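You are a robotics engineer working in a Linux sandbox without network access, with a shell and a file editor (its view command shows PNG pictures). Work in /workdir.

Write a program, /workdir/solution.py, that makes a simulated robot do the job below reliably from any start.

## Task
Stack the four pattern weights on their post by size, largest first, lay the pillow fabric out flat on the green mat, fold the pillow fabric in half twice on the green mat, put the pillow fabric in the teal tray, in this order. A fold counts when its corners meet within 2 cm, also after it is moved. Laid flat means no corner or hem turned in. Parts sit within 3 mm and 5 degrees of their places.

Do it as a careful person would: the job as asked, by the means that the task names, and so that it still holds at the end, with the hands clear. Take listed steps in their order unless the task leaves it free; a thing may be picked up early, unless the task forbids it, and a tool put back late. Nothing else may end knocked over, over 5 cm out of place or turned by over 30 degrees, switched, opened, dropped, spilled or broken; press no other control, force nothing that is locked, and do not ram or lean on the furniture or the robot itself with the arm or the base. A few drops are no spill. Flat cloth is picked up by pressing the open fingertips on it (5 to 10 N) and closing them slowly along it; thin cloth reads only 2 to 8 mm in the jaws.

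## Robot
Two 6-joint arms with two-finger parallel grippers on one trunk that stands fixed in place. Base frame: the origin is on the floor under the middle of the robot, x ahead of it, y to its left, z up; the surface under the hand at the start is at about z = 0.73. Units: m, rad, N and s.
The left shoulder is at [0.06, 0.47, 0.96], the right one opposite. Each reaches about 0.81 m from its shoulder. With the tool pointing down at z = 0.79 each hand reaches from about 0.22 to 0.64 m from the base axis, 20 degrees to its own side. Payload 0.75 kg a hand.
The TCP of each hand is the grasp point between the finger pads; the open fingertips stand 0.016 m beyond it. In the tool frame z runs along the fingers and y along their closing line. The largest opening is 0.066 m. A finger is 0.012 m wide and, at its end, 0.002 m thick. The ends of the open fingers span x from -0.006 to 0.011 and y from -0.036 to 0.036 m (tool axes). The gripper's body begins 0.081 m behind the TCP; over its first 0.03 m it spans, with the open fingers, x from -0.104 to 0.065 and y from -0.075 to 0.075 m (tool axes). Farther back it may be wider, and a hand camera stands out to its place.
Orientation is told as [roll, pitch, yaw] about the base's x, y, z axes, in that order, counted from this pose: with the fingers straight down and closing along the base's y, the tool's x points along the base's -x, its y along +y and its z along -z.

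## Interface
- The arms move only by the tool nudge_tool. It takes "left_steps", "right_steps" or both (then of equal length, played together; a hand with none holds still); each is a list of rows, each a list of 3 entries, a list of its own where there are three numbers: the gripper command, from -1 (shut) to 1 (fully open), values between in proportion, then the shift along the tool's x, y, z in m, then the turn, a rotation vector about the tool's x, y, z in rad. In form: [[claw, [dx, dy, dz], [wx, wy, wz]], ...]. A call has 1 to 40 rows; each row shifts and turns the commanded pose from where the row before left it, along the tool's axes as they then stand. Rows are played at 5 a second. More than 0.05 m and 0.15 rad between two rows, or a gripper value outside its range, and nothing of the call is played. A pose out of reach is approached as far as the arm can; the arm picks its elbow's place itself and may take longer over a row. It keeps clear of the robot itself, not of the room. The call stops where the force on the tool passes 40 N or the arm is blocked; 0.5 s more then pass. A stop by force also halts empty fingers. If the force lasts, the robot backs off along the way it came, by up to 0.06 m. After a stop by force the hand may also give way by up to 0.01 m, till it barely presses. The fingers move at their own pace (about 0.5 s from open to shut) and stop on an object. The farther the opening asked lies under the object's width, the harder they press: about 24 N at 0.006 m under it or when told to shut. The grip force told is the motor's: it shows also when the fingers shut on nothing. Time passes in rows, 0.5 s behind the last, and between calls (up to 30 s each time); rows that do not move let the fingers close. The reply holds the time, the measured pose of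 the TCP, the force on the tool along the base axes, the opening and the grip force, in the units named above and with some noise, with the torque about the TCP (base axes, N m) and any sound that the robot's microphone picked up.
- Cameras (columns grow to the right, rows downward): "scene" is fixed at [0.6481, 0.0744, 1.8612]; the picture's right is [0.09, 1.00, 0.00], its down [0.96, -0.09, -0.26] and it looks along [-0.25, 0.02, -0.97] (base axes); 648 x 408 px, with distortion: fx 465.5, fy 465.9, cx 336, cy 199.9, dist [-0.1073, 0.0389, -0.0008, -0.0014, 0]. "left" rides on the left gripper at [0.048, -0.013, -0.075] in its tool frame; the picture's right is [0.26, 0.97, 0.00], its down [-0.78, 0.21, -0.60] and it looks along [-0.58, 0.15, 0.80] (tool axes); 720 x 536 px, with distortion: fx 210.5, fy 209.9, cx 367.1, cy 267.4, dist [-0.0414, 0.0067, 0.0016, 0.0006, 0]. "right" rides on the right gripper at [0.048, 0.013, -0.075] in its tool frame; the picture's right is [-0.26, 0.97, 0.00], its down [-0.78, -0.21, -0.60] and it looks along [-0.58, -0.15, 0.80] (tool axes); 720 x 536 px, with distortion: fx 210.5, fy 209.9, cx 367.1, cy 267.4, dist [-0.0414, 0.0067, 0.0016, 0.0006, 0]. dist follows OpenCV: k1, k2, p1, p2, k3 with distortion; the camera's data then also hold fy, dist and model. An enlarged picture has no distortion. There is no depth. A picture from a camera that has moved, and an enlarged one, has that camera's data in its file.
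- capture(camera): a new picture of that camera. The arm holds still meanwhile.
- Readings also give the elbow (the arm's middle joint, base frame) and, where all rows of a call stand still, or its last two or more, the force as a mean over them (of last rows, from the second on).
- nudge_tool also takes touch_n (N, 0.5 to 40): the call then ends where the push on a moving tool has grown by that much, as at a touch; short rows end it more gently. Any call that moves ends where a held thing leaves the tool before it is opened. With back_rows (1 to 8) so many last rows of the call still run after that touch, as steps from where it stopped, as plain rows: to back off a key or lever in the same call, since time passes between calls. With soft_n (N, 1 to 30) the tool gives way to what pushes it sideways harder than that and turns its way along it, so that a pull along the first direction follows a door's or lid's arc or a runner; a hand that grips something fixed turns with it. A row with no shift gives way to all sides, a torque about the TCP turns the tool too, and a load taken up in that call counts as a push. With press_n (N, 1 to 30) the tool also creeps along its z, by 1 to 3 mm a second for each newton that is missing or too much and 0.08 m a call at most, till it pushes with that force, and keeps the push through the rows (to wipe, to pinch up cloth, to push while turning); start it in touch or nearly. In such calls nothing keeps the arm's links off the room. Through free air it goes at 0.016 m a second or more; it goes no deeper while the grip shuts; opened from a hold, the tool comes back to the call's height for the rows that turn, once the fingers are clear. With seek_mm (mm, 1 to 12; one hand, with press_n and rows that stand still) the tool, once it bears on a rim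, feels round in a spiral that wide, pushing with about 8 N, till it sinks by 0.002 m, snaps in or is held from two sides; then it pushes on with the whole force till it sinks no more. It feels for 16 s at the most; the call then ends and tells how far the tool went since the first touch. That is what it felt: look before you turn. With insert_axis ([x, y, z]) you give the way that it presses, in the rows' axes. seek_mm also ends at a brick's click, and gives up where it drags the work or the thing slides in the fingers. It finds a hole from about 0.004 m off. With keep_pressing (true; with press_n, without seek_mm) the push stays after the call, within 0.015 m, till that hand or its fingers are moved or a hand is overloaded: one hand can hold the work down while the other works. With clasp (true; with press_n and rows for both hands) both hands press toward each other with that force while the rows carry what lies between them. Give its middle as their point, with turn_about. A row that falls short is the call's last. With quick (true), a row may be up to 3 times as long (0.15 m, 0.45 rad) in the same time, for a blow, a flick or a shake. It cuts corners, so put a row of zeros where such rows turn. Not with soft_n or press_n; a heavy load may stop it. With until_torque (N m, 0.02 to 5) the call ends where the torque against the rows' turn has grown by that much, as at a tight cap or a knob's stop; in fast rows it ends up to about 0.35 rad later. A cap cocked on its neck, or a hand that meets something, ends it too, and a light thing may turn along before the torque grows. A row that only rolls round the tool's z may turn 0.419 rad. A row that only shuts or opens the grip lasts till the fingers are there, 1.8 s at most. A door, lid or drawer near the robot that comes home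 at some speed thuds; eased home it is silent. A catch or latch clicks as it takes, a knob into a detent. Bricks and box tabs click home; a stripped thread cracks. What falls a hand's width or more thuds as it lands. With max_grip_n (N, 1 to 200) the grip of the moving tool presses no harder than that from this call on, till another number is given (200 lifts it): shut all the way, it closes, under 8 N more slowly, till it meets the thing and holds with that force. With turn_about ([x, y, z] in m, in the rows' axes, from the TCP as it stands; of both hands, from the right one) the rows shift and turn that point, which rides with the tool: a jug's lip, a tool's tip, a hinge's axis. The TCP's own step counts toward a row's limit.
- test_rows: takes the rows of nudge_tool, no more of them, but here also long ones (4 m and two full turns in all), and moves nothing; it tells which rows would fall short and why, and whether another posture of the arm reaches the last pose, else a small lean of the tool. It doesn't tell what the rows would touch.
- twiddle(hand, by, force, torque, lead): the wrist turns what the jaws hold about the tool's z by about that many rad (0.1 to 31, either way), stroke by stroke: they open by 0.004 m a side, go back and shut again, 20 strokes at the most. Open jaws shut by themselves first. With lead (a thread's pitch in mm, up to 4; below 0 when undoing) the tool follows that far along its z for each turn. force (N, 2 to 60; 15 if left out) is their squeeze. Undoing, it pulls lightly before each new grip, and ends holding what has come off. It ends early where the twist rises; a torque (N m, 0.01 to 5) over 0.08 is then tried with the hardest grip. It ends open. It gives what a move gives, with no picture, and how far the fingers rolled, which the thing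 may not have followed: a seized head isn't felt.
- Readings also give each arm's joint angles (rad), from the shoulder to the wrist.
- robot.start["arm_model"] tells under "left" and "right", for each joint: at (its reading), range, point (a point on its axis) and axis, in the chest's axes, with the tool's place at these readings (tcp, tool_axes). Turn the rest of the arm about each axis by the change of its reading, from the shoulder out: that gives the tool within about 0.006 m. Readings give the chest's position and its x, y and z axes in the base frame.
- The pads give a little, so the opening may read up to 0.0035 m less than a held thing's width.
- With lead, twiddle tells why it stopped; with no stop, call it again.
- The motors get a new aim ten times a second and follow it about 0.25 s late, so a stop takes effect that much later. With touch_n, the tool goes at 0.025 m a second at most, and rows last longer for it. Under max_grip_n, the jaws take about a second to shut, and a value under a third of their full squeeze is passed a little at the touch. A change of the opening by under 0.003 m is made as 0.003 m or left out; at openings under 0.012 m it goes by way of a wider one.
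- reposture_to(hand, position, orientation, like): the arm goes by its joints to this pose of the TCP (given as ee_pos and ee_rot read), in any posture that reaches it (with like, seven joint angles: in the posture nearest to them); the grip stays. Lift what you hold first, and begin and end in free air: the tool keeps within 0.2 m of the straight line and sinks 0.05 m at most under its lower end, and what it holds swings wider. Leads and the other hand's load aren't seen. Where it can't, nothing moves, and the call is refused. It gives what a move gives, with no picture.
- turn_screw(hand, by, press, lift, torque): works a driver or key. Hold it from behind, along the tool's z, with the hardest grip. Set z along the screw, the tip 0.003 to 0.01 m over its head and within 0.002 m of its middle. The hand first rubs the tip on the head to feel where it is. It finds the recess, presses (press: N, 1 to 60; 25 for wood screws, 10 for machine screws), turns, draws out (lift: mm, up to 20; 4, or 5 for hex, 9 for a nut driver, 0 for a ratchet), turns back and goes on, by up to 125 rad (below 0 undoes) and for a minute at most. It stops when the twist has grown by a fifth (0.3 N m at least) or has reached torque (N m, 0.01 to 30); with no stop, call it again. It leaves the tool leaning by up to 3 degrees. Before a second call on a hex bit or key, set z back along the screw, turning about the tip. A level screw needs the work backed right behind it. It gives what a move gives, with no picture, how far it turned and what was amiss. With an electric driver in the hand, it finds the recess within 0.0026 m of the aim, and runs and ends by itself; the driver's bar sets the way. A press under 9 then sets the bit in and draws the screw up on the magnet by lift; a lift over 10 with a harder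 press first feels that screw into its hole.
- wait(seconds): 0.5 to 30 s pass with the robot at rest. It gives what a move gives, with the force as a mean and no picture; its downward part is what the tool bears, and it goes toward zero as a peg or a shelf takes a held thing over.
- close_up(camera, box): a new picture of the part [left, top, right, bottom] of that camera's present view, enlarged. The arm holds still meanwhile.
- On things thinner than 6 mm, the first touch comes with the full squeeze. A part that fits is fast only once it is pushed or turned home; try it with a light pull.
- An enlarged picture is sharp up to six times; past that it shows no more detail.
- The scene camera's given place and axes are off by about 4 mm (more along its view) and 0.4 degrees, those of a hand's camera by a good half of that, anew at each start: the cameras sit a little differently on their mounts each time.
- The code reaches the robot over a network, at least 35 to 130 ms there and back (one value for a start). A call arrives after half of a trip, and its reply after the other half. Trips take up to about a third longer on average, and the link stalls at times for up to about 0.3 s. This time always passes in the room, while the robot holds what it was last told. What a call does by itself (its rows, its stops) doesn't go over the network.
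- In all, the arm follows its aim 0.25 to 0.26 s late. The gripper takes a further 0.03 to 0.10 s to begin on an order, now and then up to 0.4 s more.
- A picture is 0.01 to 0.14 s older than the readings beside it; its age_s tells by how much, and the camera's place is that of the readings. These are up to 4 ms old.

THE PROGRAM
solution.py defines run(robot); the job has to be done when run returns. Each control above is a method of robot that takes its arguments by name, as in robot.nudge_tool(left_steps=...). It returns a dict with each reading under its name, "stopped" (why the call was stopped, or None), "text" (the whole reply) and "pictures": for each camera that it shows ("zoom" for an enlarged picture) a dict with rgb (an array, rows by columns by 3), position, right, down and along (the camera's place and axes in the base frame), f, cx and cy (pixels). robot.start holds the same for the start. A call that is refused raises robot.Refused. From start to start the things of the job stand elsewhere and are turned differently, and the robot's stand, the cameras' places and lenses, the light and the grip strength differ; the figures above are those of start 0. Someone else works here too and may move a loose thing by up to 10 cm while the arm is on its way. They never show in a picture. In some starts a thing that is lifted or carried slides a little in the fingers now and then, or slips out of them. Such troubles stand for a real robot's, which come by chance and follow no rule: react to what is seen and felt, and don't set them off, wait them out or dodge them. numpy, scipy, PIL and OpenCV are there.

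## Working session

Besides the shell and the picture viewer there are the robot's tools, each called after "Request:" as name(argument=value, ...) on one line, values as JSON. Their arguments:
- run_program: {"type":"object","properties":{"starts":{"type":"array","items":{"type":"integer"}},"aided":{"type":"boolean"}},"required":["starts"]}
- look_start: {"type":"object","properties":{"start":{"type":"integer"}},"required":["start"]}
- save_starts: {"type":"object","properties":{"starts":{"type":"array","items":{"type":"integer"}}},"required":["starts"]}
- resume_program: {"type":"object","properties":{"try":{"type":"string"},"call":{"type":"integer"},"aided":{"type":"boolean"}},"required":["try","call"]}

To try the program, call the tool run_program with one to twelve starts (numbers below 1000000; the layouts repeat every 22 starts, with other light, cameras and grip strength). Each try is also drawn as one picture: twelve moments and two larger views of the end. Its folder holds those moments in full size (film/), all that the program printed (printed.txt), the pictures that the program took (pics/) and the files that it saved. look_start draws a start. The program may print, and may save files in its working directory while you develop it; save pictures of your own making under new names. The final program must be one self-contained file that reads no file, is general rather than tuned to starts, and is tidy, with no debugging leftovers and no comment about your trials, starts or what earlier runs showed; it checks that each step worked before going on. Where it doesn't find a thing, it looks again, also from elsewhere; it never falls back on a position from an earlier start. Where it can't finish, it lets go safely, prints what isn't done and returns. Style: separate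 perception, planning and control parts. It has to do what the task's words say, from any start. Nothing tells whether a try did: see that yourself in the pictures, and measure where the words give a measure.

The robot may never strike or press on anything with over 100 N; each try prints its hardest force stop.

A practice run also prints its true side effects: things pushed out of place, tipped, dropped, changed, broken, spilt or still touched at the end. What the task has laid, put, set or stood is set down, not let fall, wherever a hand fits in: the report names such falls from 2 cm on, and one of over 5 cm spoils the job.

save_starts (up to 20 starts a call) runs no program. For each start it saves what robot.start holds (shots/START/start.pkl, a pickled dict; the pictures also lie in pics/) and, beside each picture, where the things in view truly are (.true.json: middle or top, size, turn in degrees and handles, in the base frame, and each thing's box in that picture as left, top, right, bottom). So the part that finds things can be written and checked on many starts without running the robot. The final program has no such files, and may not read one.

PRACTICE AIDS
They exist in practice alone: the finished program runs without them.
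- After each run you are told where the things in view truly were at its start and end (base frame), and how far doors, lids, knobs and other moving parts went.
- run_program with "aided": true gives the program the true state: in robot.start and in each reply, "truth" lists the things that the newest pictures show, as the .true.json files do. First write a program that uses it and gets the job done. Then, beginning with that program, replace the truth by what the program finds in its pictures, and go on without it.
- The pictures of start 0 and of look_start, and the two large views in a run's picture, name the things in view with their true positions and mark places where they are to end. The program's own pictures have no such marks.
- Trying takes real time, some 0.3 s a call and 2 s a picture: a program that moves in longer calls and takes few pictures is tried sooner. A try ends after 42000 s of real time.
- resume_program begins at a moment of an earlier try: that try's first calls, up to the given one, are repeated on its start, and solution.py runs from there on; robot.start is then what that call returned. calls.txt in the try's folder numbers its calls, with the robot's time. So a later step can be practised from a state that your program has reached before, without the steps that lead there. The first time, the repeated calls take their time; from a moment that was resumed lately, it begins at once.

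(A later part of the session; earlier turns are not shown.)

```bash
cd /workdir; cat src/50_rig.py src/55_hands.py
```

```text
# ========================================================================= control

class Rig:
    """The robot, moved by true fingertip poses and seen through calibrated cameras."""

    ROWS_A_SECOND = 5
    ROWS_A_CALL = 40
    # Friction leaves each joint about this far behind its command (rad), and weight this far beyond.
    LAG = np.array([0.003, 0.010, 0.008, 0.002, 0.003, 0.004])
    DROOP = np.array([0.0, 0.010, 0.008, 0.0, 0.0, 0.0])

    def __init__(self, robot):
        self.robot = robot
        self.reading = start = robot.start
        chest = Pose(np.array(start["chest position"]), np.array(start["chest axes"]).T)
        self.arms = {hand: ArmModel(start["arm_model"][hand], chest) for hand in HANDS}
        self.cameras = {name: View(start["pictures"][name]) for name in ("scene", *HANDS)}
        self.scene = self.cameras["scene"]
        self.command = {hand: self.read_pose(hand) for hand in HANDS}
        self.aim = {hand: self.angles(hand) for hand in HANDS}
        self.lead = {hand: np.zeros(6) for hand in HANDS}
        self.jaws = {hand: FULL_OPENING for hand in HANDS}
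        self.adrift = set(HANDS)
        for hand, arm in self.arms.items():
            tool, camera = self.read_pose(hand), self.cameras[hand].pose
            arm.mount = Pose((camera.point - tool.point) @ tool.axes - FINGERTIP, tool.axes.T @ camera.axes)

    # ---- readings

    def read_pose(self, hand):
        axes = Rotation.from_euler("xyz", self.reading[hand + "_ee_rot"]).as_matrix() @ TOOL_DOWN
        return Pose(np.array(self.reading[hand + "_ee_pos"]), axes)

    def angles(self, hand):
        """The joint angles, refined by the pose reading, which has more digits."""
        arm = self.arms[hand]
        told = np.array(self.reading[hand + "_joint angles"])[arm.JOINTS]
        refined, miss = arm.solve(self.read_pose(hand), told, arm.read_pose, ease=0.0)
        return refined if miss < 3e-4 else told

    def tip(self, hand):
        return self.arms[hand].tip_pose(self.angles(hand))

    def goal(self, hand):
        """The fingertip pose last asked for."""
        return self.arms[hand].tip_pose(self.aim[hand])

    def miss(self, hand):
        return np.clip(self.goal(hand).point - self.tip(hand).point, -0.006, 0.006)

    def opening(self, hand):
        return self.reading[hand + "_opening"]

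    def holds(self, hand):
        return self.jaws[hand] < self.opening(hand) - 0.0012

    def push(self, hand):
        """How hard the hand bears down."""
        return self.reading[hand + "_wrist_force"][2]

    # ---- cameras

    def view(self, camera, around):
        """A camera's whole picture, or an enlarged one of the part around some points."""
        if around is None:
            view = View(self.robot.capture(camera=camera)["pictures"][camera])
        else:
            box = self.cameras[camera].box_around(around)
            view = View(self.robot.close_up(camera=camera, box=box)["pictures"]["zoom"])
        view.pose = self.cameras[camera].pose
        return view

    def hand_view(self, hand, around=None):
        self.cameras[hand].pose = self.arms[hand].camera_pose(self.angles(hand))
        return self.view(hand, around)

    def scene_view(self, around=None):
        return self.view("scene", around)

    # ---- motion

    def move(self, paths, speed=0.2, jaws=None, rest=0, **options):
        """Lead the fingertips of one or both hands through poses, in step; False if stopped on the way."""
        arms = [self.arms[hand] for hand in paths]
        rows = [np.array([self.aim[hand] for hand in paths])]
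        for goals in zip(*([path] if isinstance(path, Pose) else path for path in paths.values())):
            rows.extend(plan_leg(arms, rows[-1], goals, speed / self.ROWS_A_SECOND))
        return self.follow(dict(zip(paths, np.swapaxes(rows[1:] + rows[-1:] * rest, 0, 1))), jaws, **options)

    def steer(self, hand, pose, speed=0.06):
        """Move to a pose, aiming past it by as much as the hand has missed its last goal."""
        return self.move({hand: Pose(pose.point + self.miss(hand), pose.axes)}, speed)

    def set_jaws(self, jaws, rows=1, rest=0, **options):
        """Open or shut the jaws, evenly over some rows, with the arms still."""
        return self.play({hand: [self.command[hand]] * (rows + rest) for hand in jaws}, jaws, rows, **options)

    def follow(self, tracks, jaws=None, **options):
        """Play joint tracks, commanding each joint ahead of its aim by what friction holds it back."""
        for hand in sorted(self.adrift.intersection(tracks)):
            if self.goal(hand).point[2] > TABLE_Z + 0.025:
                self.anchor(hand, self.aim[hand])
        commands = {hand: [] for hand in tracks}
        for hand, track in tracks.items():
            for angles in track:
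                self.lead[hand] = np.clip(self.lead[hand] + 3 * (angles - self.aim[hand]), -self.LAG, self.LAG)
                self.aim[hand] = angles
                commands[hand].append(self.arms[hand].read_pose(angles + self.lead[hand] - self.DROOP))
        return self.play(commands, jaws or {}, **options)

    def swing(self, hand, pose):
        """Go to a pose in free air by the joints: rows cannot lead the wrist through its straight posture."""
        if not self.anchor(hand, self.arms[hand].solve(pose, self.aim[hand] * [1, 1, 1, 0, 1, 0])[0]):
            raise Mishap("an arm cannot take its posture")

    def anchor(self, hand, angles):
        """Set an arm's command outright. Rows are relative to it, and it is unknown at first and after a stop."""
        pose = self.arms[hand].read_pose(angles - self.DROOP)
        orientation = Rotation.from_matrix(pose.axes @ TOOL_DOWN).as_euler("xyz")
        try:
            self.reading = self.robot.reposture_to(hand=hand, position=pose.point.tolist(),
                                                   orientation=orientation.tolist(),
                                                   like=np.insert(angles, 2, 0.0).tolist())
        except self.robot.Refused:
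            log('NOTE REFUSED', traceback.format_exc()[-200:].strip().splitlines()[-1])  #dev
            return False
        self.command[hand], self.aim[hand] = pose, angles
        self.adrift.discard(hand)
        return True

    def play(self, commands, jaws, jaw_rows=None, **options):
        """Go through commanded TCP poses; False if stopped by force or by the end of the reach.

        Soft things that settle in the jaws also end a call, so the rest is then played on."""
        total = len(next(iter(commands.values())))
        widths = {hand: np.interp(np.arange(total) + 1, [0, jaw_rows or total],
                                  [self.jaws[hand], jaws.get(hand, self.jaws[hand])]) for hand in commands}
        self.jaws.update(jaws)
        done = 0
        while done < total:
            rows, origins = self.rows_for(commands, widths, done)
            self.reading = self.robot.nudge_tool(**rows, **options)
            if not self.reading["stopped"] and "out of reach" not in self.reading["text"]:
                done = origins[-1] + 1
                continue
            log('STOP', self.reading["stopped"])  #dev
            self.adrift.update(HANDS)
            settled = re.search(r"row (\d+).*left the tool", self.reading["text"])
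            for hand in commands if settled else HANDS:
                self.command[hand] = self.arms[hand].read_pose(self.angles(hand) - self.DROOP)
            if not settled:
                for hand in HANDS:
                    self.aim[hand], self.lead[hand] = self.angles(hand), np.zeros(6)
                return False
            done = origins[min(int(settled[1]), len(origins)) - 1]
        return True

    def rows_for(self, commands, widths, first):
        """The rows of one call, from a given pose on, and the pose that each row leads toward."""
        rows, origins = {hand + "_steps": [] for hand in commands}, []
        for index in range(first, len(next(iter(commands.values())))):
            legs = {hand: (self.command[hand], poses[index]) for hand, poses in commands.items()}
            parts = 1 + int(max(max(length(end.point - begin.point) / 0.0495,
                                    length(turn_vector(begin.axes.T @ end.axes)) / 0.149)
                                for begin, end in legs.values()))
            if len(origins) + parts > self.ROWS_A_CALL:
                break
            origins += [index] * parts
            for (hand, leg), part in product(legs.items(), range(1, parts + 1)):
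                last, pose = self.command[hand], blend(*leg, part / parts)
                rows[hand + "_steps"].append([float(np.clip(2 * widths[hand][index] / FULL_OPENING - 1, -1, 1)),
                                              ((pose.point - last.point) @ last.axes).round(7).tolist(),
                                              turn_vector(last.axes.T @ pose.axes).round(7).tolist()])
                self.command[hand] = pose
        return rows, origins


def travel(rig, poses, opening=None, rest=0):
    """Go over everything on the table to above the given poses."""
    paths = {}
    for hand, pose in poses.items():
        paths[hand] = [end if end.point[2] > TABLE_Z + TRAVEL_HEIGHT else Pose(above(end.point, TRAVEL_HEIGHT), end.axes)
                       for end in (rig.goal(hand), pose)]
    return rig.move(paths, speed=0.23, jaws=None if opening is None else dict.fromkeys(poses, opening), rest=rest)


def carry(rig, table, facings, stations, speed=0.2, rest=0):
    """Lead the hands that hold the fabric through stations."""
    if not rig.move(plan_carry(rig.arms, table, facings, stations), speed, rest=rest):
        raise Mishap("a hand was stopped on its way")


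def press_down(rig, poses, push=PINCH_PUSH):
    """Set the fingertips of one or both hands down with a push. The soft arms creep aside under it, and are led back."""
    if max(rig.goal(hand).point[2] - pose.point[2] for hand, pose in poses.items()) > 0.025:
        rig.move({hand: raised(pose, 0.012) for hand, pose in poses.items()})
    aims = {hand: Pose(pose.point + rig.miss(hand) - push / 5000 * UP, pose.axes) for hand, pose in poses.items()}
    for stiffness in (3000, 1500, 1200, 1200):
        arrived = rig.move(aims, speed=0.06)
        where(rig, *aims)  #dev
        aims = {hand: raised(shifted(aim, (poses[hand].point - rig.tip(hand).point)[:2]), (rig.push(hand) - push) / stiffness)
                for hand, aim in aims.items() if not push - 3 < rig.push(hand) < push + 6}
        if not (arrived and aims):
            return


def sweep(rig, ends, opening):
    """Draw fingertips that bear on the fabric along the table to their ends."""
    for _ in range(2):
        rig.move({hand: shifted(rig.goal(hand), end - rig.tip(hand).point[:2]) for hand, end in ends.items()},
                 speed=0.04, jaws=dict.fromkeys(ends, opening))
        where(rig)  #dev
    [rig.hand_view(h) for h in ends if KEEP.get('peek')]  #dev


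def lift_off(rig, hands):
    rig.move({hand: Pose(rig.tip(hand).point + 0.07 * UP, rig.goal(hand).axes) for hand in hands}, speed=0.15)


def gather(rig, hand, pose):
    """Take hold of the uppermost fold of a heap: a bunch of folds would tangle in the jaws."""
    for height in np.arange(0.031, 0.0, -0.008):
        rig.set_jaws({hand: HEAP_BITE.opening})
        rig.move({hand: raised(pose, height)}, speed=0.12)
        where(rig, hand); rig.hand_view(hand)  #dev
        rig.set_jaws({hand: AIR_GRIP}, rows=4)
        log('PINCHED', hand, rig.opening(hand))  #dev
        if rig.opening(hand) > 0.0015:
            break
    rig.move({hand: raised(pose, height + 0.03)}, speed=0.1)
    rig.hand_view(hand)  #dev


def pinch(rig, hand, pose):
    """Gather a pleat of the uppermost layer between the fingertips; tells where they were set down."""
    press_down(rig, {hand: pose})
    grip = rig.tip(hand)
    rig.set_jaws({hand: FABRIC_GRIP})
    rig.move({hand: raised(pose, 0.035)}, speed=0.1)
    log('PINCHED', hand, rig.opening(hand)); rig.hand_view(hand)  #dev
    return grip


def scoop(rig, table, edge, inward):
    """Take all layers at an edge of the packet with the left hand."""
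    pose, cost = plan_scoop(rig.arms["left"], table, edge, inward)
    if cost > 10:
        raise Mishap("the packet is out of reach")
    travel(rig, {"left": pose}, SCOOP_BITE + SCOOP_RUN_UP)
    press_down(rig, {"left": pose}, SCOOP_PUSH)
    rig.set_jaws({"left": FABRIC_GRIP}, rows=9)
    rig.move({"left": raised(pose, 0.04)}, speed=0.1)
    log('PINCHED left', rig.opening('left')); rig.hand_view('left')  #dev


def let_go(rig, hands, opening):
    """Open the jaws and draw the fingers straight up."""
    rig.set_jaws(dict.fromkeys(hands, opening))
    lift_off(rig, hands)


def unpinch(rig, table, grips, corners):
    """Set the held corners of a hem down in their places.

    The hands come down toward each other, so that the loose ends trail out behind them and are not
    turned under. The opening fingers then draw the pleats out flat."""
    across = unit(corners["left"].place - corners["right"].place)
    ends = {hand: plan_release(rig.arms[hand], table, grips[hand], corners[hand]) for hand in HANDS}
    rig.move({hand: raised(shifted(end, -0.008 * SIDE[hand] * across), 0.02) for hand, end in ends.items()}, speed=0.12)
    pleats = {hand: end for hand, end in ends.items() if grips[hand] is not HANGING_GRIP}
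    press_down(rig, {hand: shifted(end, -0.034 * SIDE[hand] * across) for hand, end in pleats.items()})
    for hand, end in pleats.items():
        sweep(rig, {hand: end.point[:2] + 0.003 * SIDE[hand] * across}, PLEAT_WIDTH)
    lift_off(rig, pleats)
    for hand in set(ends) - set(pleats):
        rig.move({hand: raised(ends[hand], 0.004)}, speed=0.1)
        let_go(rig, [hand], FULL_OPENING)


def unscoop(rig, hands, outward, opening):
    """Let go of a scooped hem by drawing the outer fingers away, so that it falls outward."""
    rig.move({hand: shifted(rig.goal(hand), opening / 2 * outward) for hand in hands}, 0.04, dict.fromkeys(hands, opening))
    lift_off(rig, hands)


def swivel(rig, paths, opening):
    """Turn folded fabric on the mat under the fingertips."""
    starts = {hand: path[0] for hand, path in paths.items()}
    travel(rig, starts, opening)
    press_down(rig, starts, 12.0)
    rig.move({hand: [Pose(pose.point + rig.goal(hand).point - path[0].point, pose.axes) for pose in path[1:]]
              for hand, path in paths.items()}, speed=0.06)
    where(rig)  #dev
    lift_off(rig, paths)
    rig.move({hand: shifted(rig.goal(hand), -0.08 * rig.arms[hand].outward(path[-1].point)) for hand, path in paths.items()})


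def stroke(rig, table, strokes, push=PINCH_PUSH):
    """Shift the fabric under the fingertips of one or both hands; a stroke tells a place and a shift."""
    plans = {hand: plan_stroke(rig.arms[hand], table, *path) for hand, path in strokes.items()}
    poses = {hand: pose for hand, (pose, _) in plans.items()}
    if max(cost for _, cost in plans.values()) < 10 and travel(rig, poses, STROKING_JAWS):
        press_down(rig, poses, push)
        sweep(rig, {hand: rig.tip(hand).point[:2] + shift for hand, (_, shift) in strokes.items()}, STROKING_JAWS)
        lift_off(rig, strokes)
```

```bash
cd /workdir; cat src/75_fabric.py; cat dev.py; cat e23.py e18.py; cat v.sh
```

```text
def look_at_fabric(rig, table):
    """The fabric's silhouette, from an enlarged picture of wherever it lies."""
    for _ in range(3):
        extent = fabric_extent(rig.scene_view())
        if extent is not None:
            top = TopView(rig.scene_view(above(extent.grown(0.05).corners)), extent.middle,
                          length(extent.size) / 2 + 0.05, 0.001, table.floor_at(extent.middle) + 0.003)
            for patch in fabric_patches(top):
                fab(); log('   seen', round(top.area(patch), 4), Silhouette(top, patch).box)  #dev
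                return Silhouette(top, patch)
    raise Mishap("the fabric is not to be seen")


def take_tip(rig, table, hand, tip, bite, later):
    """Pinch a tip of the fabric after a close look at it; its middle line is to run in another direction later.

    Tells the grip."""
    arm, swing = rig.arms[hand], wrapped(bearing(later) - bearing(tip.inward))
    pose, cost = plan_bite(arm, table, tip, bite, swing)
    if cost > 10:
        raise Mishap("a tip of the fabric is out of reach")
    if not travel(rig, {hand: pose}, bite.opening):
        raise Mishap("a hand was stopped on its way")
    if table.vessel_at(tip.place) == "basket":
        return gather(rig, hand, pose)
    tip, _ = tip_near(rig.hand_view(hand), tip)
    closer, cost = plan_bite(arm, table, tip, bite, swing)
    log('closer', (1000 * (closer.point - pose.point)).round(), round(cost, 2))  #dev
    return grip_on(tip, pinch(rig, hand, closer if cost < 10 else pose))


def span_of(rig):
    return float(length(rig.goal("left").point - rig.goal("right").point))


def hang_from(rig, hand, place):
    """Lift the fabric clear of everything by one hand, and bring it over a place."""
    arm, start = rig.arms[hand], rig.goal(hand)
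    rig.move({hand: [reaching(arm, np.maximum(start.point, above(start.point, 0.15)), facing_of(start)),
                     reaching(arm, above(arm.within(start.point, 0.58), 0.56)),
                     reaching(arm, above(arm.within(place, 0.7), 0.55))]}, speed=0.24, rest=2)


def trail(rig, hand, stations):
    """Trail the fabric from the other hand's side across the mat; stations tell the way gone and the height."""
    hang_from(rig, hand, np.array([0.42, -0.15 * SIDE[hand]]))
    first = rig.goal(hand).point[:2]
    rig.move({hand: [reaching(rig.arms[hand], above(first + (0.0, SIDE[hand] * way), height)) for way, height in stations]})


def set_down(rig, table):
    """Lay whatever fabric the hands hold on the mat, and let go of it."""
    hands = [hand for hand in HANDS if rig.jaws[hand] <= FABRIC_GRIP]
    if len(hands) == 2:
        stations = [held_across(table.mat, -0.05, np.clip(span_of(rig), 0.22, 0.34), height) for height in (0.2, 0.02)]
        rig.move(plan_carry(rig.arms, table, {hand: facing_of(rig.goal(hand)) for hand in HANDS}, stations))
    elif hands:
        park(rig, [OTHER[hands[0]]])
        trail(rig, hands[0], [(0.0, 0.42), (0.3, 0.1), (0.32, 0.02)])
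    if hands:
        let_go(rig, hands, 0.05)


def hold_out(rig, table, spot, grips, way, stations):
    """Carry the held edge of the fabric through stations, as it is to be laid down going ahead (1) or back (-1)."""
    ahead, across = spot.axes.T
    facings = {hand: heading(bearing(-way * ahead - SIDE[hand] * across) + grips[hand].skew) for hand in HANDS}
    carry(rig, table, facings, [held_across(spot, *station) for station in stations], 0.15, rest=2)
    fab()  #dev


def sight_hanging_tip(rig, hand, twist):
    """Turn the hanging fabric, bring its lowest tip to the height of a level hand, and find it; None if it is gone."""
    arm, holder = rig.arms[hand], rig.arms[OTHER[hand]]
    top = rig.goal(OTHER[hand]).point
    region = Rectangle(top[:2], np.full(2, 0.22), bearing(arm.outward(top)))
    rig.move({hand: side_pose(arm, above(top, 0.28), 0.2)}, jaws={hand: FULL_OPENING})
    tip = hanging_tip([rig.hand_view(hand)], region._replace(size=region.size * [0, 1]), (0.01, 0.42))
    if tip is None:
        return None
    rise = min(TABLE_Z + 0.15 - tip.point[2], TABLE_Z + 0.63 - top[2])
    height = tip.point[2] + rise - TABLE_Z
    facing = heading(bearing(holder.outward(top)) + twist)
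    rig.move({OTHER[hand]: reaching(holder, top + rise * UP, facing)}, rest=2)
    views = []
    for aside in (-0.13, 0.22, 0.03):
        rig.move({hand: side_pose(arm, above(top, height + 0.05), 0.15, SIDE[hand] * aside)}, rest=1)
        views.append(rig.hand_view(hand, np.concatenate([above(region.grown(-0.03).corners, height + way)
                                                         for way in (-0.05, 0.04)])))
    return hanging_tip(views, region, (max(height - 0.06, 0.08), height + 0.05))


def take_hanging_corner(rig, hand):
    """Take the lowest corner of the fabric that hangs from the other hand, once it is turned edgeways
    to the jaws. Tells the way from grip to grip."""
    arm, holder, twist = rig.arms[hand], OTHER[hand], 0.0
    clear = side_pose(arm, above(rig.goal(holder).point, 0.28), 0.2)
    rig.swing(hand, clear)
    for tolerance in (0.55, 0.55, 0.7, 0.9, 1.6, 1.6):
        tip = sight_hanging_tip(rig, hand, twist)
        log('NOTE tip', tip_error(rig, hand, tip and tip.point))  #dev
        if tip is None:
            break
        askew = wrapped(2 * (tip.plane - bearing(arm.outward(tip.point)))) / 2
        log('NOTE', round(np.degrees(askew)))  #dev
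        twist = wrapped(2 * (twist - askew)) / 2 if abs(twist - askew) > 2.2 else twist - askew
        if abs(askew) > tolerance:
            continue
        grip = tip.point + HANGING_GRIP.offset[0] * UP
        rig.move({hand: [side_pose(arm, grip, back) for back in (0.09, 0.03)]})
        rig.hand_view(hand)  #dev
        rig.steer(hand, side_pose(arm, grip, -0.016))
        rig.set_jaws({hand: AIR_GRIP}, rows=3)
        log('PINCHED', hand, rig.opening(hand))  #dev
        if rig.opening(hand) > AIR_GRIP + 0.0003:
            chord, grip = span_of(rig), grip + 0.05 * UP
            aslant = grip + (chord - 0.04) * unit([0, SIDE[holder], 1])
            rig.move({hand: side_pose(arm, grip), holder: reaching(rig.arms[holder], aslant, facing_of(rig.goal(holder)))})
            rig.swing(hand, side_pose(arm, grip + 0.02 * UP, lean=0.4))
            return chord
        rig.set_jaws({hand: FULL_OPENING})
        rig.move({hand: side_pose(arm, grip, 0.12)})
    rig.swing(hand, side_pose(arm, clear.point, lean=0.3))
    raise Mishap("no corner of the fabric hangs free")


def trail_next_corner(rig, table, spot, hand, chord):
    """Trail the fabric away from the robot, and let go with the hand that has no corner.

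    Tells the corner for that hand to take, or None."""
    keeper, span = OTHER[hand], np.clip(chord - 0.012, 0.24, 0.44)
    grips = {keeper: HANGING_GRIP, hand: Grip(None, bearing(facing_of(rig.goal(hand))) + SIDE[hand] * np.pi / 2)}
    lane = Rectangle(np.array([0.3, spot.middle[1] / 2]), None, 0.0)
    hold_out(rig, table, lane, grips, 0, [(0.12, span - 0.01, 0.4), (0.0, span, 0.4)])
    hold_out(rig, table, lane, grips, 0, [(0.0, span, 0.37), (0.31, span, 0.09)])
    loosed = above(rig.goal(hand).point, 0.04)
    carry(rig, table, {hand: facing_of(rig.goal(hand))}, [{hand: loosed}])
    let_go(rig, [hand], 0.04)
    park(rig, [hand])
    return next_corner(rig.arms[hand], table, look_at_fabric(rig, table), hem_bite(hand, -1), rig.goal(keeper).point, loosed)


def unfurl(rig, table, spot, hand):
    """Open out the fabric that a hand holds by any point. The other hand takes the corner that hangs lowest,
    and the first one then takes the next corner. Till that gives them a long hem, they go on by turns."""
    for _ in range(4):
        if Spy.t > KEEP.get('limit', 1e9): raise StepFailed('time')  #dev
        hang_from(rig, hand, np.array([0.44, 0.03 * SIDE[hand]]))
        corner = trail_next_corner(rig, table, spot, hand, take_hanging_corner(rig, OTHER[hand]))
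        if corner is None:
            log('NOTE no corner', held_corners(rig))  #dev
            hand = OTHER[hand]
            continue
        log('NOTE', held_corners(rig), which_corner(corner))  #dev
        grip = take_tip(rig, table, hand, corner, hem_bite(hand, -1), np.array([1.0, -SIDE[hand]]))
        seen = lay_out(rig, table, spot, {hand: grip, OTHER[hand]: HANGING_GRIP}, -1, HEM_SPAN + 0.015)
        if seen.is_spread():
            return
        if seen.depth(rig.goal(hand).point) < -0.09:
            hand = OTHER[hand]
        let_go(rig, [OTHER[hand]], 0.04)
        park(rig, [OTHER[hand]])
    raise Mishap("the fabric shows no long hem")


def trail_out(rig, table, spot, grips, way, stations):
    """Hang the fabric up by the long hem in the hands and lower it through stations."""
    carry(rig, table, {hand: facing_of(rig.goal(hand)) for hand in HANDS},
          [{hand: above(rig.goal(hand).point, 0.14) for hand in HANDS}])
    hold_out(rig, table, spot, grips, way, [(0.0, stations[0][1] - 0.005, 0.38), stations[0]])
    hold_out(rig, table, spot, grips, way, stations[1:])


def lay_out(rig, table, spot, grips, way, span=HEM_SPAN):
    """Lay the fabric on its spot by the long hem in the hands, going ahead (1) or back (-1), and let go
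    if it has spread. Tells its silhouette before that."""
    trail_out(rig, table, spot, grips, way, [(way * (0.14 - short), span, height) for short, height in landing(0.3, 0.024)])
    seen = look_at_fabric(rig, table)
    log('NOTE dis', round(1000 * seen.disorder(-way)), *map(which_corner, seen.hem(-way).values()))  #dev
    if seen.is_spread():
        unpinch(rig, table, grips, hem_corners(*spot.corners[list(Silhouette.HEMS[way])], way))
    return seen


def take_hem(rig, table, spot, seen, way):
    """Take the far (1) or the near (-1) hem by both its ends; tells the grips."""
    ahead, across = spot.axes.T
    grips = {}
    for hand, corner in seen.hem(way).items():
        grips[hand] = take_tip(rig, table, hand, corner, hem_bite(hand, way), -way * ahead - SIDE[hand] * across)
        if len(grips) == 1:
            rig.move({hand: shifted(rig.goal(hand), -0.03 * SIDE[hand] * across)})
    log('grips', grips)  #dev
    return grips


def spread_out(rig, table, tried):
    """Get the fabric to lie flat on the mat, from whatever state it is in; tells its silhouette."""
    way, stretched = 1, []
    for _ in range(14):
        park(rig)
        survey(rig, table)
        seen, spot = look_at_fabric(rig, table), plan_spot(table)
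        on_mat = table.mat.depth(seen.rim).min() > -0.003
        gaps(); log('NOTE', ''.join('xo'[int(o)] for o in seen.open_corners()), round(1000 * seen.deepest_dent()), round(1000 * table.mat.depth(seen.rim).min()))  #dev
        if on_mat and seen.is_flat():
            return seen
        if Spy.t > KEEP.get('limit', 1e9): raise StepFailed('time')  #dev
        slack = [line for line in (*seen.HEMS.values(), *seen.DIAGONALS) if line not in stretched
                 and seen.shortfall(line) > 0.012 and seen.open_corners()[list(line)].all()]
        if seen.is_spread() and slack:
            stretched.append(max(slack, key=seen.shortfall))
            log('NOTE stretch', *stretched[-1])  #dev
            stroke(rig, table, plan_stretch(seen, stretched[-1]))
            continue
        stretched = []
        if seen.is_spread():
            way = min((-1, 1), key=lambda option: seen.disorder(option) + 0.005 * (option == way))
            log('NOTE relay', way)  #dev
            if not lay_out(rig, table, spot, take_hem(rig, table, spot, seen, way), way).is_spread():
                raise Mishap("a corner has slipped out")
        else:
            hand, tip = plan_heap_grip(rig.arms, table, seen, tried)
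            tried.append(tip.place)
            take_tip(rig, table, hand, tip, HEAP_BITE, tip.inward)
            unfurl(rig, table, spot, hand)
    raise Mishap("the fabric does not lie flat")




# ---------------------------------------------------------------- development hooks
import pickle, time, base64, zlib, traceback
np.set_printoptions(precision=4, suppress=True, linewidth=220)
_LOG = open('log.txt', 'w'); _VIEWS = []; _T0 = time.time()
def log(*a): print(f'[{Spy.n} {Spy.t:.0f}s {time.time()-_T0:.0f}r]', *a, file=_LOG, flush=True)
class Spy:
    n = 0; t = 0.; truth = {}; rig = None; states = {}
    def __init__(s, robot): s._r = robot; s.start = robot.start; s.Refused = robot.Refused; Spy.truth = {t['name']: t for t in robot.start.get('truth', [])}
    def __getattr__(s, name):
        def call(**kw):
            Spy.n += 1
            r = getattr(s._r, name)(**kw); Spy.t = r.get('t', Spy.t)
            Spy.truth.update({t['name']: t for t in r.get('truth', [])})
            extra = [l for l in r['text'].split('\n') if not l.startswith(('t:', 'left_', 'right_', 'chest', 'left joints', 'right joints', 'taken', 'stops so far')) and 'of its own' not in l]
            if extra: log('   >>', name, extra)
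            if Spy.rig is not None:
                d = {k: v for k, v in Spy.rig.__dict__.items() if k in ('command', 'aim', 'lead', 'jaws', 'reading', 'adrift')}
                if 't' in r: d['reading'] = r
                d['reading'] = {k: v for k, v in d['reading'].items() if k not in ('pictures', 'truth', 'text', 'arm_model')}
                d['command'] = {h: tuple(p) for h, p in d['command'].items()}
                Spy.states[Spy.n] = pickle.dumps(d)
            return r
        return call
def _spy_view(name):
    plain = getattr(Rig, name)
    def f(self, *a, **k):
        v = plain(self, *a, **k)
        _VIEWS.append(dict(n=Spy.n, kind=name, hand=a[0] if a and isinstance(a[0], str) else None, pose=tuple(v.pose), focal=v.focal, centre=v.centre, distortion=v.distortion,
                           png=cv2.imencode('.png', v.rgb)[1], tips={h: tuple(self.tip(h)) for h in HANDS}, opening={h: self.opening(h) for h in HANDS}, truth=dict(Spy.truth)))
        return v
    setattr(Rig, name, f)
_spy_view('hand_view'); _spy_view('scene_view')
_plain_init = Rig.__init__
def _init(self, robot): _plain_init(self, robot); Spy.rig = self
Rig.__init__ = _init
def where(rig, *hands):
    for h in hands or HANDS:
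        t, g = rig.tip(h), rig.goal(h)
        log('  ', h, t.point, 'err', (1000 * (t.point - g.point)).round(1), np.degrees(turn_vector(t.axes @ g.axes.T)).round(1), 'F', rig.reading[h + '_wrist_force'], 'o', rig.opening(h), 'q', rig.angles(h).round(2))
def fab():
    f = Spy.truth.get('pillow fabric')
    if f: log('   fabric', f['own_corners'], 'open', f['lies_open'], 'top', f['top_z'], {k: v for k, v in f.items() if k not in ('name', 'corners', 'own_corners', 'lies_open', 'top_z', 'centre')}); return np.array(f['own_corners'])
def off_truth(name, p):
    name = {0.058: 'large', 0.05: 'medium', 0.042: 'small', 0.034: 'tiny'}[name] + ' pattern weight' if not isinstance(name, str) else {'basket': 'remnant basket', 'weight tray': 'pattern weight tray'}.get(name, name)
    if name in Spy.truth and 'off' in KEEP: return 'off', (1000 * (p - KEEP['off'][:2] - Spy.truth[name]['centre'][:2])).round(1).tolist(), Spy.truth[name]['centre'][2]
KEEP = {}
def restore(robot):
    D = pickle.loads(zlib.decompress(base64.b64decode(STATE)))
    key = lambda r: np.r_[r['t'], r['left_ee_pos'], r['right_ee_pos']]
    d = min(D, key=lambda d: np.abs(key(pickle.loads(d['state'])['reading']) - key(robot.start)).sum()); Spy.which = D.index(d) if 0 else [x is d for x in D].index(True)
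    log('resumed', d['name'], d['n'], key(pickle.loads(d['state'])['reading']) - key(robot.start))
    real = robot.start; robot.start = d['start']
    for p in robot.start['pictures'].values(): p['rgb'] = np.zeros(p['rgb'], np.uint8)
    rig = Rig(robot); rig.__dict__.update(pickle.loads(d['state'])); rig.command = {h: Pose(*p) for h, p in rig.command.items()}
    for h in HANDS: rig.arms[h].errors = d['errors'][h]
    rig.scene.pose = Pose(*d['scene']); Spy.n = d['n']; KEEP.update(d['keep'])
    return rig, Rectangle(*KEEP['mat'])
def run(robot):
    spy = Spy(robot)
    try: main(spy)
    except BaseException: log(traceback.format_exc()); print(traceback.format_exc()[-600:])
    rig = Spy.rig; st = dict(spy.start); st['pictures'] = {c: {**p, 'rgb': p['rgb'].shape} for c, p in st['pictures'].items()}
    pickle.dump(dict(start=st, states=Spy.states, errors={h: rig.arms[h].errors for h in HANDS}, scene=tuple(rig.scene.pose), keep=KEEP), open('state.pkl', 'wb'))
    pickle.dump(_VIEWS, open('views.pkl', 'wb')); log('end')
FOCALS=[465,328,323,335,377,316,358,452,301,287,336,358,420,373,321,294,409,330,454,510,494,323]
def variant(rig, starts):
    return int(np.argmin([abs(FOCALS[s] + 0.5 - rig.scene.focal[0]) for s in starts]))
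def true_obstacles():
    out = []; off = KEEP['off'][:2]
    for name, size, h in (('teal tray', None, 0.04), ('remnant basket', None, 0.06), ('pattern weight tray', None, 0.012), ('weight post', 0.088, 0.012), ('weight post', 0.05, 0.084)):
        t = Spy.truth.get(name)
        if t: out.append(Obstacle(Rectangle.around(Rectangle(np.array(t['centre'][:2]) + off, np.array([size, size] if size else t['size'][:2]), 0 if size else np.radians(t['yaw'])).corners), h))
        else: log('no truth of', name)
    return out
def gaps():
    if not Spy.truth: return
    C = np.array(Spy.truth['pillow fabric']['own_corners']); D = 1000 * length(C[:, None] - C[None]); log('   GAPS', [int(D[a, b]) for a, b in ((0, 1), (1, 2), (2, 3), (3, 0), (0, 2), (1, 3))])

def held_corners(rig):
    if not Spy.truth: return ''
    C=np.array(Spy.truth['pillow fabric']['own_corners'])+KEEP['off']
    return ' '.join(f"{h[0]}{np.argmin(d)}:{1000*d.min():.0f}" for h in HANDS for d in [length(C-rig.tip(h).point)])
def tip_error(rig,h,tip):
    if not Spy.truth: return tip
    C=np.array(Spy.truth['pillow fabric']['own_corners'])+KEEP['off']; k=np.argmin(C[:,2]); top=rig.tip(OTHER[h]).point
    return str((1000*(top[2]-C[:,2])).round().astype(int).tolist()).replace(' ','')+('None' if tip is None else str((1000*(tip-C[k])@turn(bearing(rig.arms[h].outward(top))*UP)).round().astype(int).tolist()).replace(' ',''))
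def which_corner(tip):
    if not Spy.truth: return ''
    d=length(TC()-tip.place); return f'c{np.argmin(d)}:{1000*d.min():.0f}'
def TC(): return np.array(Spy.truth['pillow fabric']['own_corners'])[:,:2]+KEEP['off'][:2]
def cg(tag=''):
    if not Spy.truth: return
    C=np.array(Spy.truth['pillow fabric']['own_corners']); C=1000*(C-[0,0,.73]); D=length(C[:,None]-C[None])
    if D.max()>200: k=1+np.argmin(D[0,1:]); a,b=[i for i in (1,2,3) if i!=k]; out=[np.r_[(C[j]-C[i])[:2],C[j,2]].round().astype(int).tolist() for p in sorted([(0,k),(a,b)],key=lambda p:C[p[0],1]) for i,j in [sorted(p,key=lambda i:C[i,2])]]
    else: out=[int(D.max())]+(C-[*C[:,:2].mean(0),0]).round().astype(int).tolist()
    log('NOTE',tag+str(out).replace(' ',''))
def mark():
    if Spy.truth: C=np.array(Spy.truth['pillow fabric']['own_corners']); k=sorted(np.argsort(C[:,2])[:2],key=lambda i:C[i,1]); KEEP['mark']=(k,C[k,:2])
def moved():
    if Spy.truth: k,B=KEEP['mark']; log('NOTE mv'+str((1000*(np.array(Spy.truth['pillow fabric']['own_corners'])[k,:2]-B)).round().astype(int).tolist()).replace(' ',''))
def top_error(place):
    if not Spy.truth: return ''
    C=np.array(Spy.truth['pillow fabric']['own_corners'])+KEEP['off']; k=np.argmax(C[:,2]-(length(C[:,:2]-place)>0.06))
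    return str((1000*(place-C[k,:2])).round().astype(int).tolist()).replace(' ','')
def resumed(robot):
    rig,mat=restore(robot); table=Table(mat); view=rig.scene_view()
    for name,t in (('teal tray','teal tray'),('basket','remnant basket'),('weight tray','pattern weight tray')):
        table.see_vessel(view,name,np.array(Spy.truth[t]['centre'][:2]) if t in Spy.truth else np.array([.65,.33]),0.1)
    survey(rig,table); return rig,table
def main(robot):
    rig=Rig(robot); table=Table(calibrate(rig)); tried=[]; KEEP['limit']=260; KEEP['peek']=1
    while Spy.t<260:
        try:
            KEEP['mark']=None; seen=spread_out(rig,table,tried); log('NOTE FLAT',round(Spy.t))
            folds(rig,table,seen); break
        except Mishap as e:
            log('NOTE MISHAP',e); set_down(rig,table)
        except StepFailed as e: log('NOTE FAILED',e); break
def folds(rig,table,seen):
    figure=KEEP['figure']=np.mean([seen.corner_print(k) for k in range(4)],0)
    fold_lengthwise(rig,table,seen); park(rig); survey(rig,table); seen=look_at_fabric(rig,table); moved(); cg('F1')
    for c in seen.hem(-1).values(): upper_corner(seen.top,figure,c)
    fold_across(rig,table,seen,'right'); park(rig); survey(rig,table); seen=look_at_fabric(rig,table); moved(); cg('F2'); upper_corner(seen.top,figure,seen.hem(-1)['left'])
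    put_in_tray(rig,table,seen); park(rig); seen=look_at_fabric(rig,table); cg('END'); upper_corner(seen.top,figure,seen.hem(-1)['left'])
def main(robot):
    rig=Rig(robot); table=Table(calibrate(rig)); park(rig); survey(rig,table); stack_weights(rig,table); park(rig); rig.scene_view()
    P=np.array(Spy.truth['weight post']['centre'])
    log('NOTE',[( (1000*(np.array(Spy.truth[n+' pattern weight']['centre'])-[*P[:2],0.73])).round(1).tolist()) for n in ('large','medium','small','tiny')])
#!/bin/bash
# v.sh experiment 'variant' run:call...
e=$1; echo "V=$2" > tmp/v.py; shift; shift; ./mk.py $e,tmp/v.py "$@"
```

```bash
cd /workdir; cat src/60_calib.py src/65_weights.py src/35_reach.py; cat tmp/nt.sh; cat mk.py
```

```text
# ============================================================================= job

def park(rig, hands=HANDS):
    """Take the hands up and to the sides, out of the scene camera's view of the table."""
    for _ in range(3):
        paths = {}
        for hand in hands:
            arm, now = rig.arms[hand], rig.goal(hand)
            facing = heading(-SIDE[hand] * 1.2)
            end = Pose(above(arm.shoulder[:2] + 0.27 * facing, 0.27), hand_axes(facing))
            halfway = blend(now, end, 0.3)
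            paths[hand] = [Pose(np.r_[halfway.point[:2], max(halfway.point[2], TABLE_Z + 0.18)], halfway.axes), end]
        if rig.move(paths, speed=0.23):
            return
    raise StepFailed("an arm is held up")


def calibrate(rig):
    """Find the mat, and correct the scene camera and both arms against its grid."""
    park(rig)
    where(rig)  #dev
    mat = find_mat(rig.scene_view())
    if mat is None:
        raise StepFailed("the green mat is not to be seen")
    for _ in range(3):
        view = rig.scene_view(above(mat.grown(0.02).corners))
        pose = camera_pose_on_mat(view, mat)
        if pose is not None:
            pose = match_mat_outline(view, mat, pose)
            log('scene', mat, pose.point - rig.scene.pose.point, np.degrees(turn_vector(pose.axes @ rig.scene.pose.axes.T)))  #dev
            rig.scene.pose = pose
            break
    # Forward and sideways place, height, the hand's turn away from the arm's line, and its lean.
    stations = [(0.42, 0.16, 0.26, 0.2, 0.2), (0.35, 0.13, 0.06, 0.7, 0.0), (0.45, 0.13, 0.05, 1.3, 0.3),
                (0.55, 0.15, 0.10, 0.6, 0.6), (0.58, 0.24, 0.13, -0.3, 0.25), (0.50, 0.34, 0.14, -1.1, 0.0),
                (0.36, 0.34, 0.13, -1.0, 0.0), (0.33, 0.20, 0.10, -0.4, 0.3), (0.44, 0.16, 0.05, -0.9, 0.5),
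                (0.36, 0.16, 0.14, 0.0, 0.1)]
    for x, y, height, twist, lean in stations:
        goals = {}
        for hand, arm in rig.arms.items():
            place = np.array([x, SIDE[hand] * y])
            outward = arm.outward(place)
            facing = heading(bearing(outward) + SIDE[hand] * twist)
            goals[hand] = Pose(above(place, height), hand_axes(facing, lean, outward))
        rig.move(goals, rest=1)
        for h in HANDS: log('lag', h, 1000 * (rig.angles(h) - rig.aim[h]), 1000 * rig.lead[h], rig.aim[h])  #dev
        for hand, arm in rig.arms.items():
            view = rig.hand_view(hand)
            pose = camera_pose_on_mat(view, mat, far_off=not arm.sightings)
            log(hand, pose and ((1000 * (pose.point - view.pose.point)).round(1), np.degrees(turn_vector(pose.axes @ view.pose.axes.T)).round(2)))  #dev
            if pose is not None:
                arm.calibrate(rig.angles(hand), pose)
    if min(len(arm.sightings) for arm in rig.arms.values()) < 4:
        raise StepFailed("the hands' cameras cannot make out the mat's grid")
    KEEP['mat'] = tuple(mat); KEEP['off'] = np.r_[mat.middle - Spy.truth['green mat']['top'][:2], 0] if Spy.truth else np.zeros(3)  #dev
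    return mat


def survey(rig, table):
    """Find the post, the trays and the basket, or see where they have got to."""
    for _ in range(3):
        view = rig.scene_view()
        table.see_post(view)
        guesses = {name: (vessel.outline.middle, 0.12) for name, vessel in table.vessels.items()}
        if len(guesses) < len(VESSELS):
            fabric = fabric_extent(view)
            guesses = {"teal tray": (teal_patch(view), 0.08), "basket": (fabric and fabric.middle, 0.08),
                       "weight tray": (table.post, 0.35)}
        for name, (near, spread) in guesses.items():
            if near is not None:
                table.see_vessel(view, name, near, spread)
        if table.post is not None and len(table.vessels) == len(VESSELS):
            return
    raise StepFailed("the post, the trays and the basket are not all to be seen")


def seek_weight(rig, table, diameter):
    """Find a weight with the scene camera: first in its tray, then in ever wider rings around it."""
    park(rig, ["right"])
    survey(rig, table)
    tray = table.vessels["weight tray"].outline
    for near in [tray.middle] + [tray.middle + radius * heading(angle) for radius in (0.2, 0.4)
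                                 for angle in np.arange(-1.6, 1.7, 0.16 / radius)]:
        view = rig.scene_view(above(Rectangle(near, np.full(2, 0.3), 0.0).corners))
        if diameter in [size for size in WEIGHT_DIAMETERS if size <= diameter and table.see_weight(view, size, near, 0.14)]:
            return
    raise StepFailed("a pattern weight is not to be seen")


def take_weight(rig, table, diameter):
    """Grip a weight after a close look at it; tells the pose of the grip, or None if there was none."""
    arm, opening = rig.arms["right"], min(diameter + 0.014, FULL_OPENING)
    for _ in range(3):
        expected, pose = table.weights[diameter], plan_weight_grasp(arm, table, diameter, opening)
        travel(rig, {"right": pose}, opening)
        rig.move({"right": raised(pose, 0.075)}, rest=1)
        view = rig.hand_view("right")
        if not table.see_weight(view, diameter, expected, 0.12):
            return None
        if length(table.weights[diameter] - expected) < 0.012:
            break
    pose = plan_weight_grasp(arm, table, diameter, opening)
    rig.steer("right", raised(pose, 0.02), 0.15)
    where(rig, 'right')  #dev
    rig.steer("right", pose)
    where(rig, 'right'); log('grasp', pose.point)  #dev
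    rig.set_jaws({"right": 0.0})
    where(rig, 'right')  #dev
    rig.move({"right": raised(pose, 0.02)}, speed=0.05)
    if abs(rig.opening("right") - diameter + 0.001) > 0.004:
        let_go(rig, ["right"], opening)
        return None
    return pose


def sight_post(rig, table, diameter):
    """From beside the post, see where it stands and how the weight sits in the hand.

    Tells the way from the weight's hole to the fingertips; None if either is not to be seen."""
    arm = rig.arms["right"]
    for _ in range(3):
        aside = leftward(arm.outward(table.post))
        aside *= np.copysign(0.105, (rig.goal("right").point[:2] - table.post) @ aside)
        travel(rig, {"right": Pose(above(table.post + aside), plan_threading(arm, table.post))}, rest=1)
        view, tip = rig.hand_view("right"), rig.tip("right").point
        hole, score = max((find_weight(view, diameter, tip, 0.02, tip[2] - TABLE_Z - under, 0.0003)
                           for under in WEIGHT_UNDER_TIPS + np.arange(-0.002, 0.0071, 0.001)), key=lambda fit: fit[1])
        log('hole', hole - tip[:2], score, off_truth(diameter, hole), [round(find_weight(view, diameter, tip, 0.02, tip[2] - TABLE_Z - u, 0.0003)[1], 2) for u in np.arange(0.001, 0.009, 0.001)], tip[2])  #dev
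        if not rig.holds("right") or score < 0.4:
            return None
        expected, seen = table.post, find_post(view, table.post, 0.13)
        if seen is None:
            park(rig, ["right"])
            survey(rig, table)
            continue
        table.post = seen
        if length(seen - expected) < 0.012:
            return tip[:2] - hole
    return None


def thread_weight(rig, table, diameter, seat):
    """Slide the held weight down the post to its seat; False if it does not go on."""
    offset = sight_post(rig, table, diameter)
    if offset is None:
        return False
    pose = Pose(above(table.post + offset, WEIGHT_UNDER_TIPS), rig.goal("right").axes)

    def lower_to(height, speed=0.05):
        rig.steer("right", raised(pose, height), speed)
        log('lower', (1000 * (rig.tip('right').point - raised(pose, height).point)).round(1), rig.reading['right_wrist_force'])  #dev
        return rig.holds("right") and rig.tip("right").point[2] - raised(pose, height).point[2] < 0.0035

    lower_to(POST_HEIGHT + 0.022, 0.15)
    for gap in (0.013, 0.007, 0.003):
        lower_to(POST_HEIGHT + gap)
    if not all(lower_to(height) for height in np.linspace(POST_HEIGHT - 0.006, seat + 0.001, 4)):
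        return False
    seen = find_post(rig.hand_view("right"), table.post, 0.02, least_score=0.2)
    return seen is not None and length(seen - table.post) < 0.008


def is_stacked(rig, table, diameter, seat):
    """Look down on the post for a weight at its seat."""
    travel(rig, {"right": Pose(above(table.post), plan_threading(rig.arms["right"], table.post))}, FULL_OPENING, rest=1)
    view = rig.hand_view("right")
    post = find_post(view, table.post, 0.13)
    if post is None:
        return False
    table.post = post
    middle, score = find_disc(view, post, 0.01, [diameter], seat + WEIGHT_THICKNESS, 0.0005)
    log('NOTE', f'stack {1000 * length(middle - post):.1f} {score:.2f}')  #dev
    return score > 0.5 and length(middle - post) < 0.003


def stack_weight(rig, table, diameter, seat):
    opening = min(diameter + 0.012, FULL_OPENING)
    for attempt in range(6):
        if attempt or diameter not in table.weights:
            seek_weight(rig, table, diameter)
        grasp = take_weight(rig, table, diameter)
        if grasp is None:
            continue
        if not thread_weight(rig, table, diameter, seat) and rig.holds("right"):
            log('NOTE back')  #dev
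            travel(rig, {"right": grasp})
            rig.move({"right": raised(grasp, 0.002)}, speed=0.1)
        let_go(rig, ["right"], opening)
        if is_stacked(rig, table, diameter, seat):
            return
    raise StepFailed("a pattern weight does not go on the post")


def stack_weights(rig, table):
    for level, diameter in enumerate(WEIGHT_DIAMETERS):
        stack_weight(rig, table, diameter, POST_BASE_HEIGHT + level * WEIGHT_THICKNESS)


def hand_shape(opening):
    """Points on the outside of a hand, from the point between its fingertips, in tool axes."""
    halves = [(0.005 + 0.38 * back, opening / 2 + 0.002 + 0.42 * back, back) for back in np.linspace(0, 0.063, 8)]
    halves += [(0.022, 0.076, 0.09), (0.022, 0.05, 0.09), (0.0, 0.076, 0.09), (0.035, 0.035, 0.19)]
    points = [(a * x, b * y, -back) for x, y, back in halves for a, b in product((-1, 1), repeat=2)]
    camera_and_mount = [(0.04, 0.089), (0.06, 0.089), (-0.075, 0.122), (-0.105, 0.11), (-0.118, 0.135)]
    return np.array(points + [(x, y, -back) for x, back in camera_and_mount for y in (-0.024, 0, 0.024)])


def clearance(obstacles, points, inside=None):
    """How far points lie from the nearest obstacle; the one given as `inside` is hollow."""
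    least = np.full(points.shape[:-1], 1.0)
    for obstacle in obstacles:
        aside = obstacle.outline.depth(points) * (1 if obstacle is inside else -1)
        least = np.minimum(least, np.maximum(aside, points[..., 2] - TABLE_Z - obstacle.height))
    return least


def hand_pose(arm, point, facing=None, obstacles=(), opening=0.0, twist=0.0, level=False, inside=None, lean=(0, 0)):
    """The pose that gets the fingertips to a point clear of obstacles, as upright and as nearly
    facing a given way as can be; also what that costs, which is over 10 if it cannot be done.

    twist: how far the hand may be turned from that way.  level: both fingertips at one height.
    lean: the way that the fingers had best point, as long as their angle from upright."""
    outward = arm.outward(point)
    wanted = bearing(outward if facing is None else facing)
    leans = np.arange(-0.6, 1.5, 0.06)
    turns, ahead, aside = (part.ravel() for part in np.meshgrid(
        np.linspace(-twist, twist, 1 + 2 * int(twist / 0.1)), leans, [0.0] if level else np.linspace(-0.48, 0.48, 9)))
    toward = heading(wanted + turns) if level else outward[None]
    toward = toward * np.where(toward @ outward < 0, -1, 1)[:, None]
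    tilts = ahead[:, None] * toward[:, ::-1] * [1, -1] + aside[:, None] * toward
    axes = (Rotation.from_rotvec(np.c_[tilts, np.zeros(len(tilts))])
            * Rotation.from_rotvec((wanted + turns)[:, None] * UP)).as_matrix() @ TOOL_DOWN
    shape = hand_shape(opening)
    body = point + shape @ axes.transpose(0, 2, 1)
    over_table = (body[..., 2] - TABLE_Z)[:, shape[:, 2] < -0.05].min(1)
    gap = np.minimum(clearance(obstacles, body, inside).min(1), over_table)
    short = arm.overreach(point, axes)
    cost = (turns ** 2 + length(tilts + leftward(lean)) ** 2 + 6000 * np.maximum(0.018 - gap, 0) ** 2
            + 10 * (gap < 0) + (short > 0) * (20 + 1000 * short))
    best = np.argmin(cost)
    return Pose(np.asarray(point, float), axes[best]), cost[best]


def reaching(arm, point, facing=None):
    """An easy pose in free air."""
    return hand_pose(arm, point, facing)[0]


def side_pose(arm, point, back=0.0, aside=0.0, lean=1.4):
    """A nearly level hand in line with its arm, some way back from a point and swung aside about the shoulder."""
    outward = heading(bearing(arm.outward(point)) + aside)
    place = arm.shoulder[:2] + (length(point[:2] - arm.shoulder[:2]) - back) * outward
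    return Pose(np.r_[place, point[2]], hand_axes(outward, lean))


def facing_of(pose):
    """The way that a hand would face if it were stood upright."""
    return unit(leftward(-pose.axes[:2, 1]) - pose.axes[:2, 0])


def shifted(pose, shift):
    return Pose(pose.point + np.r_[shift, 0], pose.axes)


def raised(pose, height):
    return Pose(pose.point + height * UP, pose.axes)


#!/bin/bash
for d in /workdir/runs/$1_start*; do echo "== ${d##*/}"; grep -E "NOTE|PINCH|STOP|GAPS|Trace|Error$2" $d/log.txt | sed -E 's/^\[([0-9]+) [0-9]+s [0-9]+r\] */\1 /; s/NOTE //; s/stopped in row [0-9]+ //; s/; the commanded.*//; s/the held thing left the tool/LT/; s/PINCHED (.)[a-z]+ /P\1/' | cut -c1-150 | tr '\n' '|'; echo; done
#!/usr/bin/env python3
"""mk.py [experiment.py [run call]] : build solution.py"""
import sys, glob, pickle, base64, zlib, re
src=''.join(open(f).read() for f in sorted(glob.glob('/workdir/src/*.py')))
open('/workdir/core.py','w').write(src+'\ndef log(*a): pass\ndef off_truth(*a): pass\ndef top_error(*a): pass\n')
if len(sys.argv)==1:
    out=''.join(l for l in src.splitlines(True) if not l.rstrip().endswith('#dev')).rstrip()+'\n'
else:
    out=src.replace('def run(robot)','def real_run(robot)')+open('/workdir/dev.py').read()+''.join(open(f).read() for f in sys.argv[1].split(','))
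    if len(sys.argv)>2:
        D=[]
        for arg in sys.argv[2:]:
            r,n=arg.split(':'); d=pickle.load(open(f'/workdir/runs/{r}/state.pkl','rb')); n=int(n)
            d['state']=d.pop('states')[n]; d['n']=n; d['name']=r; D.append(d)
        out+='\nSTATE=%r\n'%base64.b64encode(zlib.compress(pickle.dumps(D)))
open('/workdir/solution.py','w').write(out); compile(out,'solution.py','exec')
```

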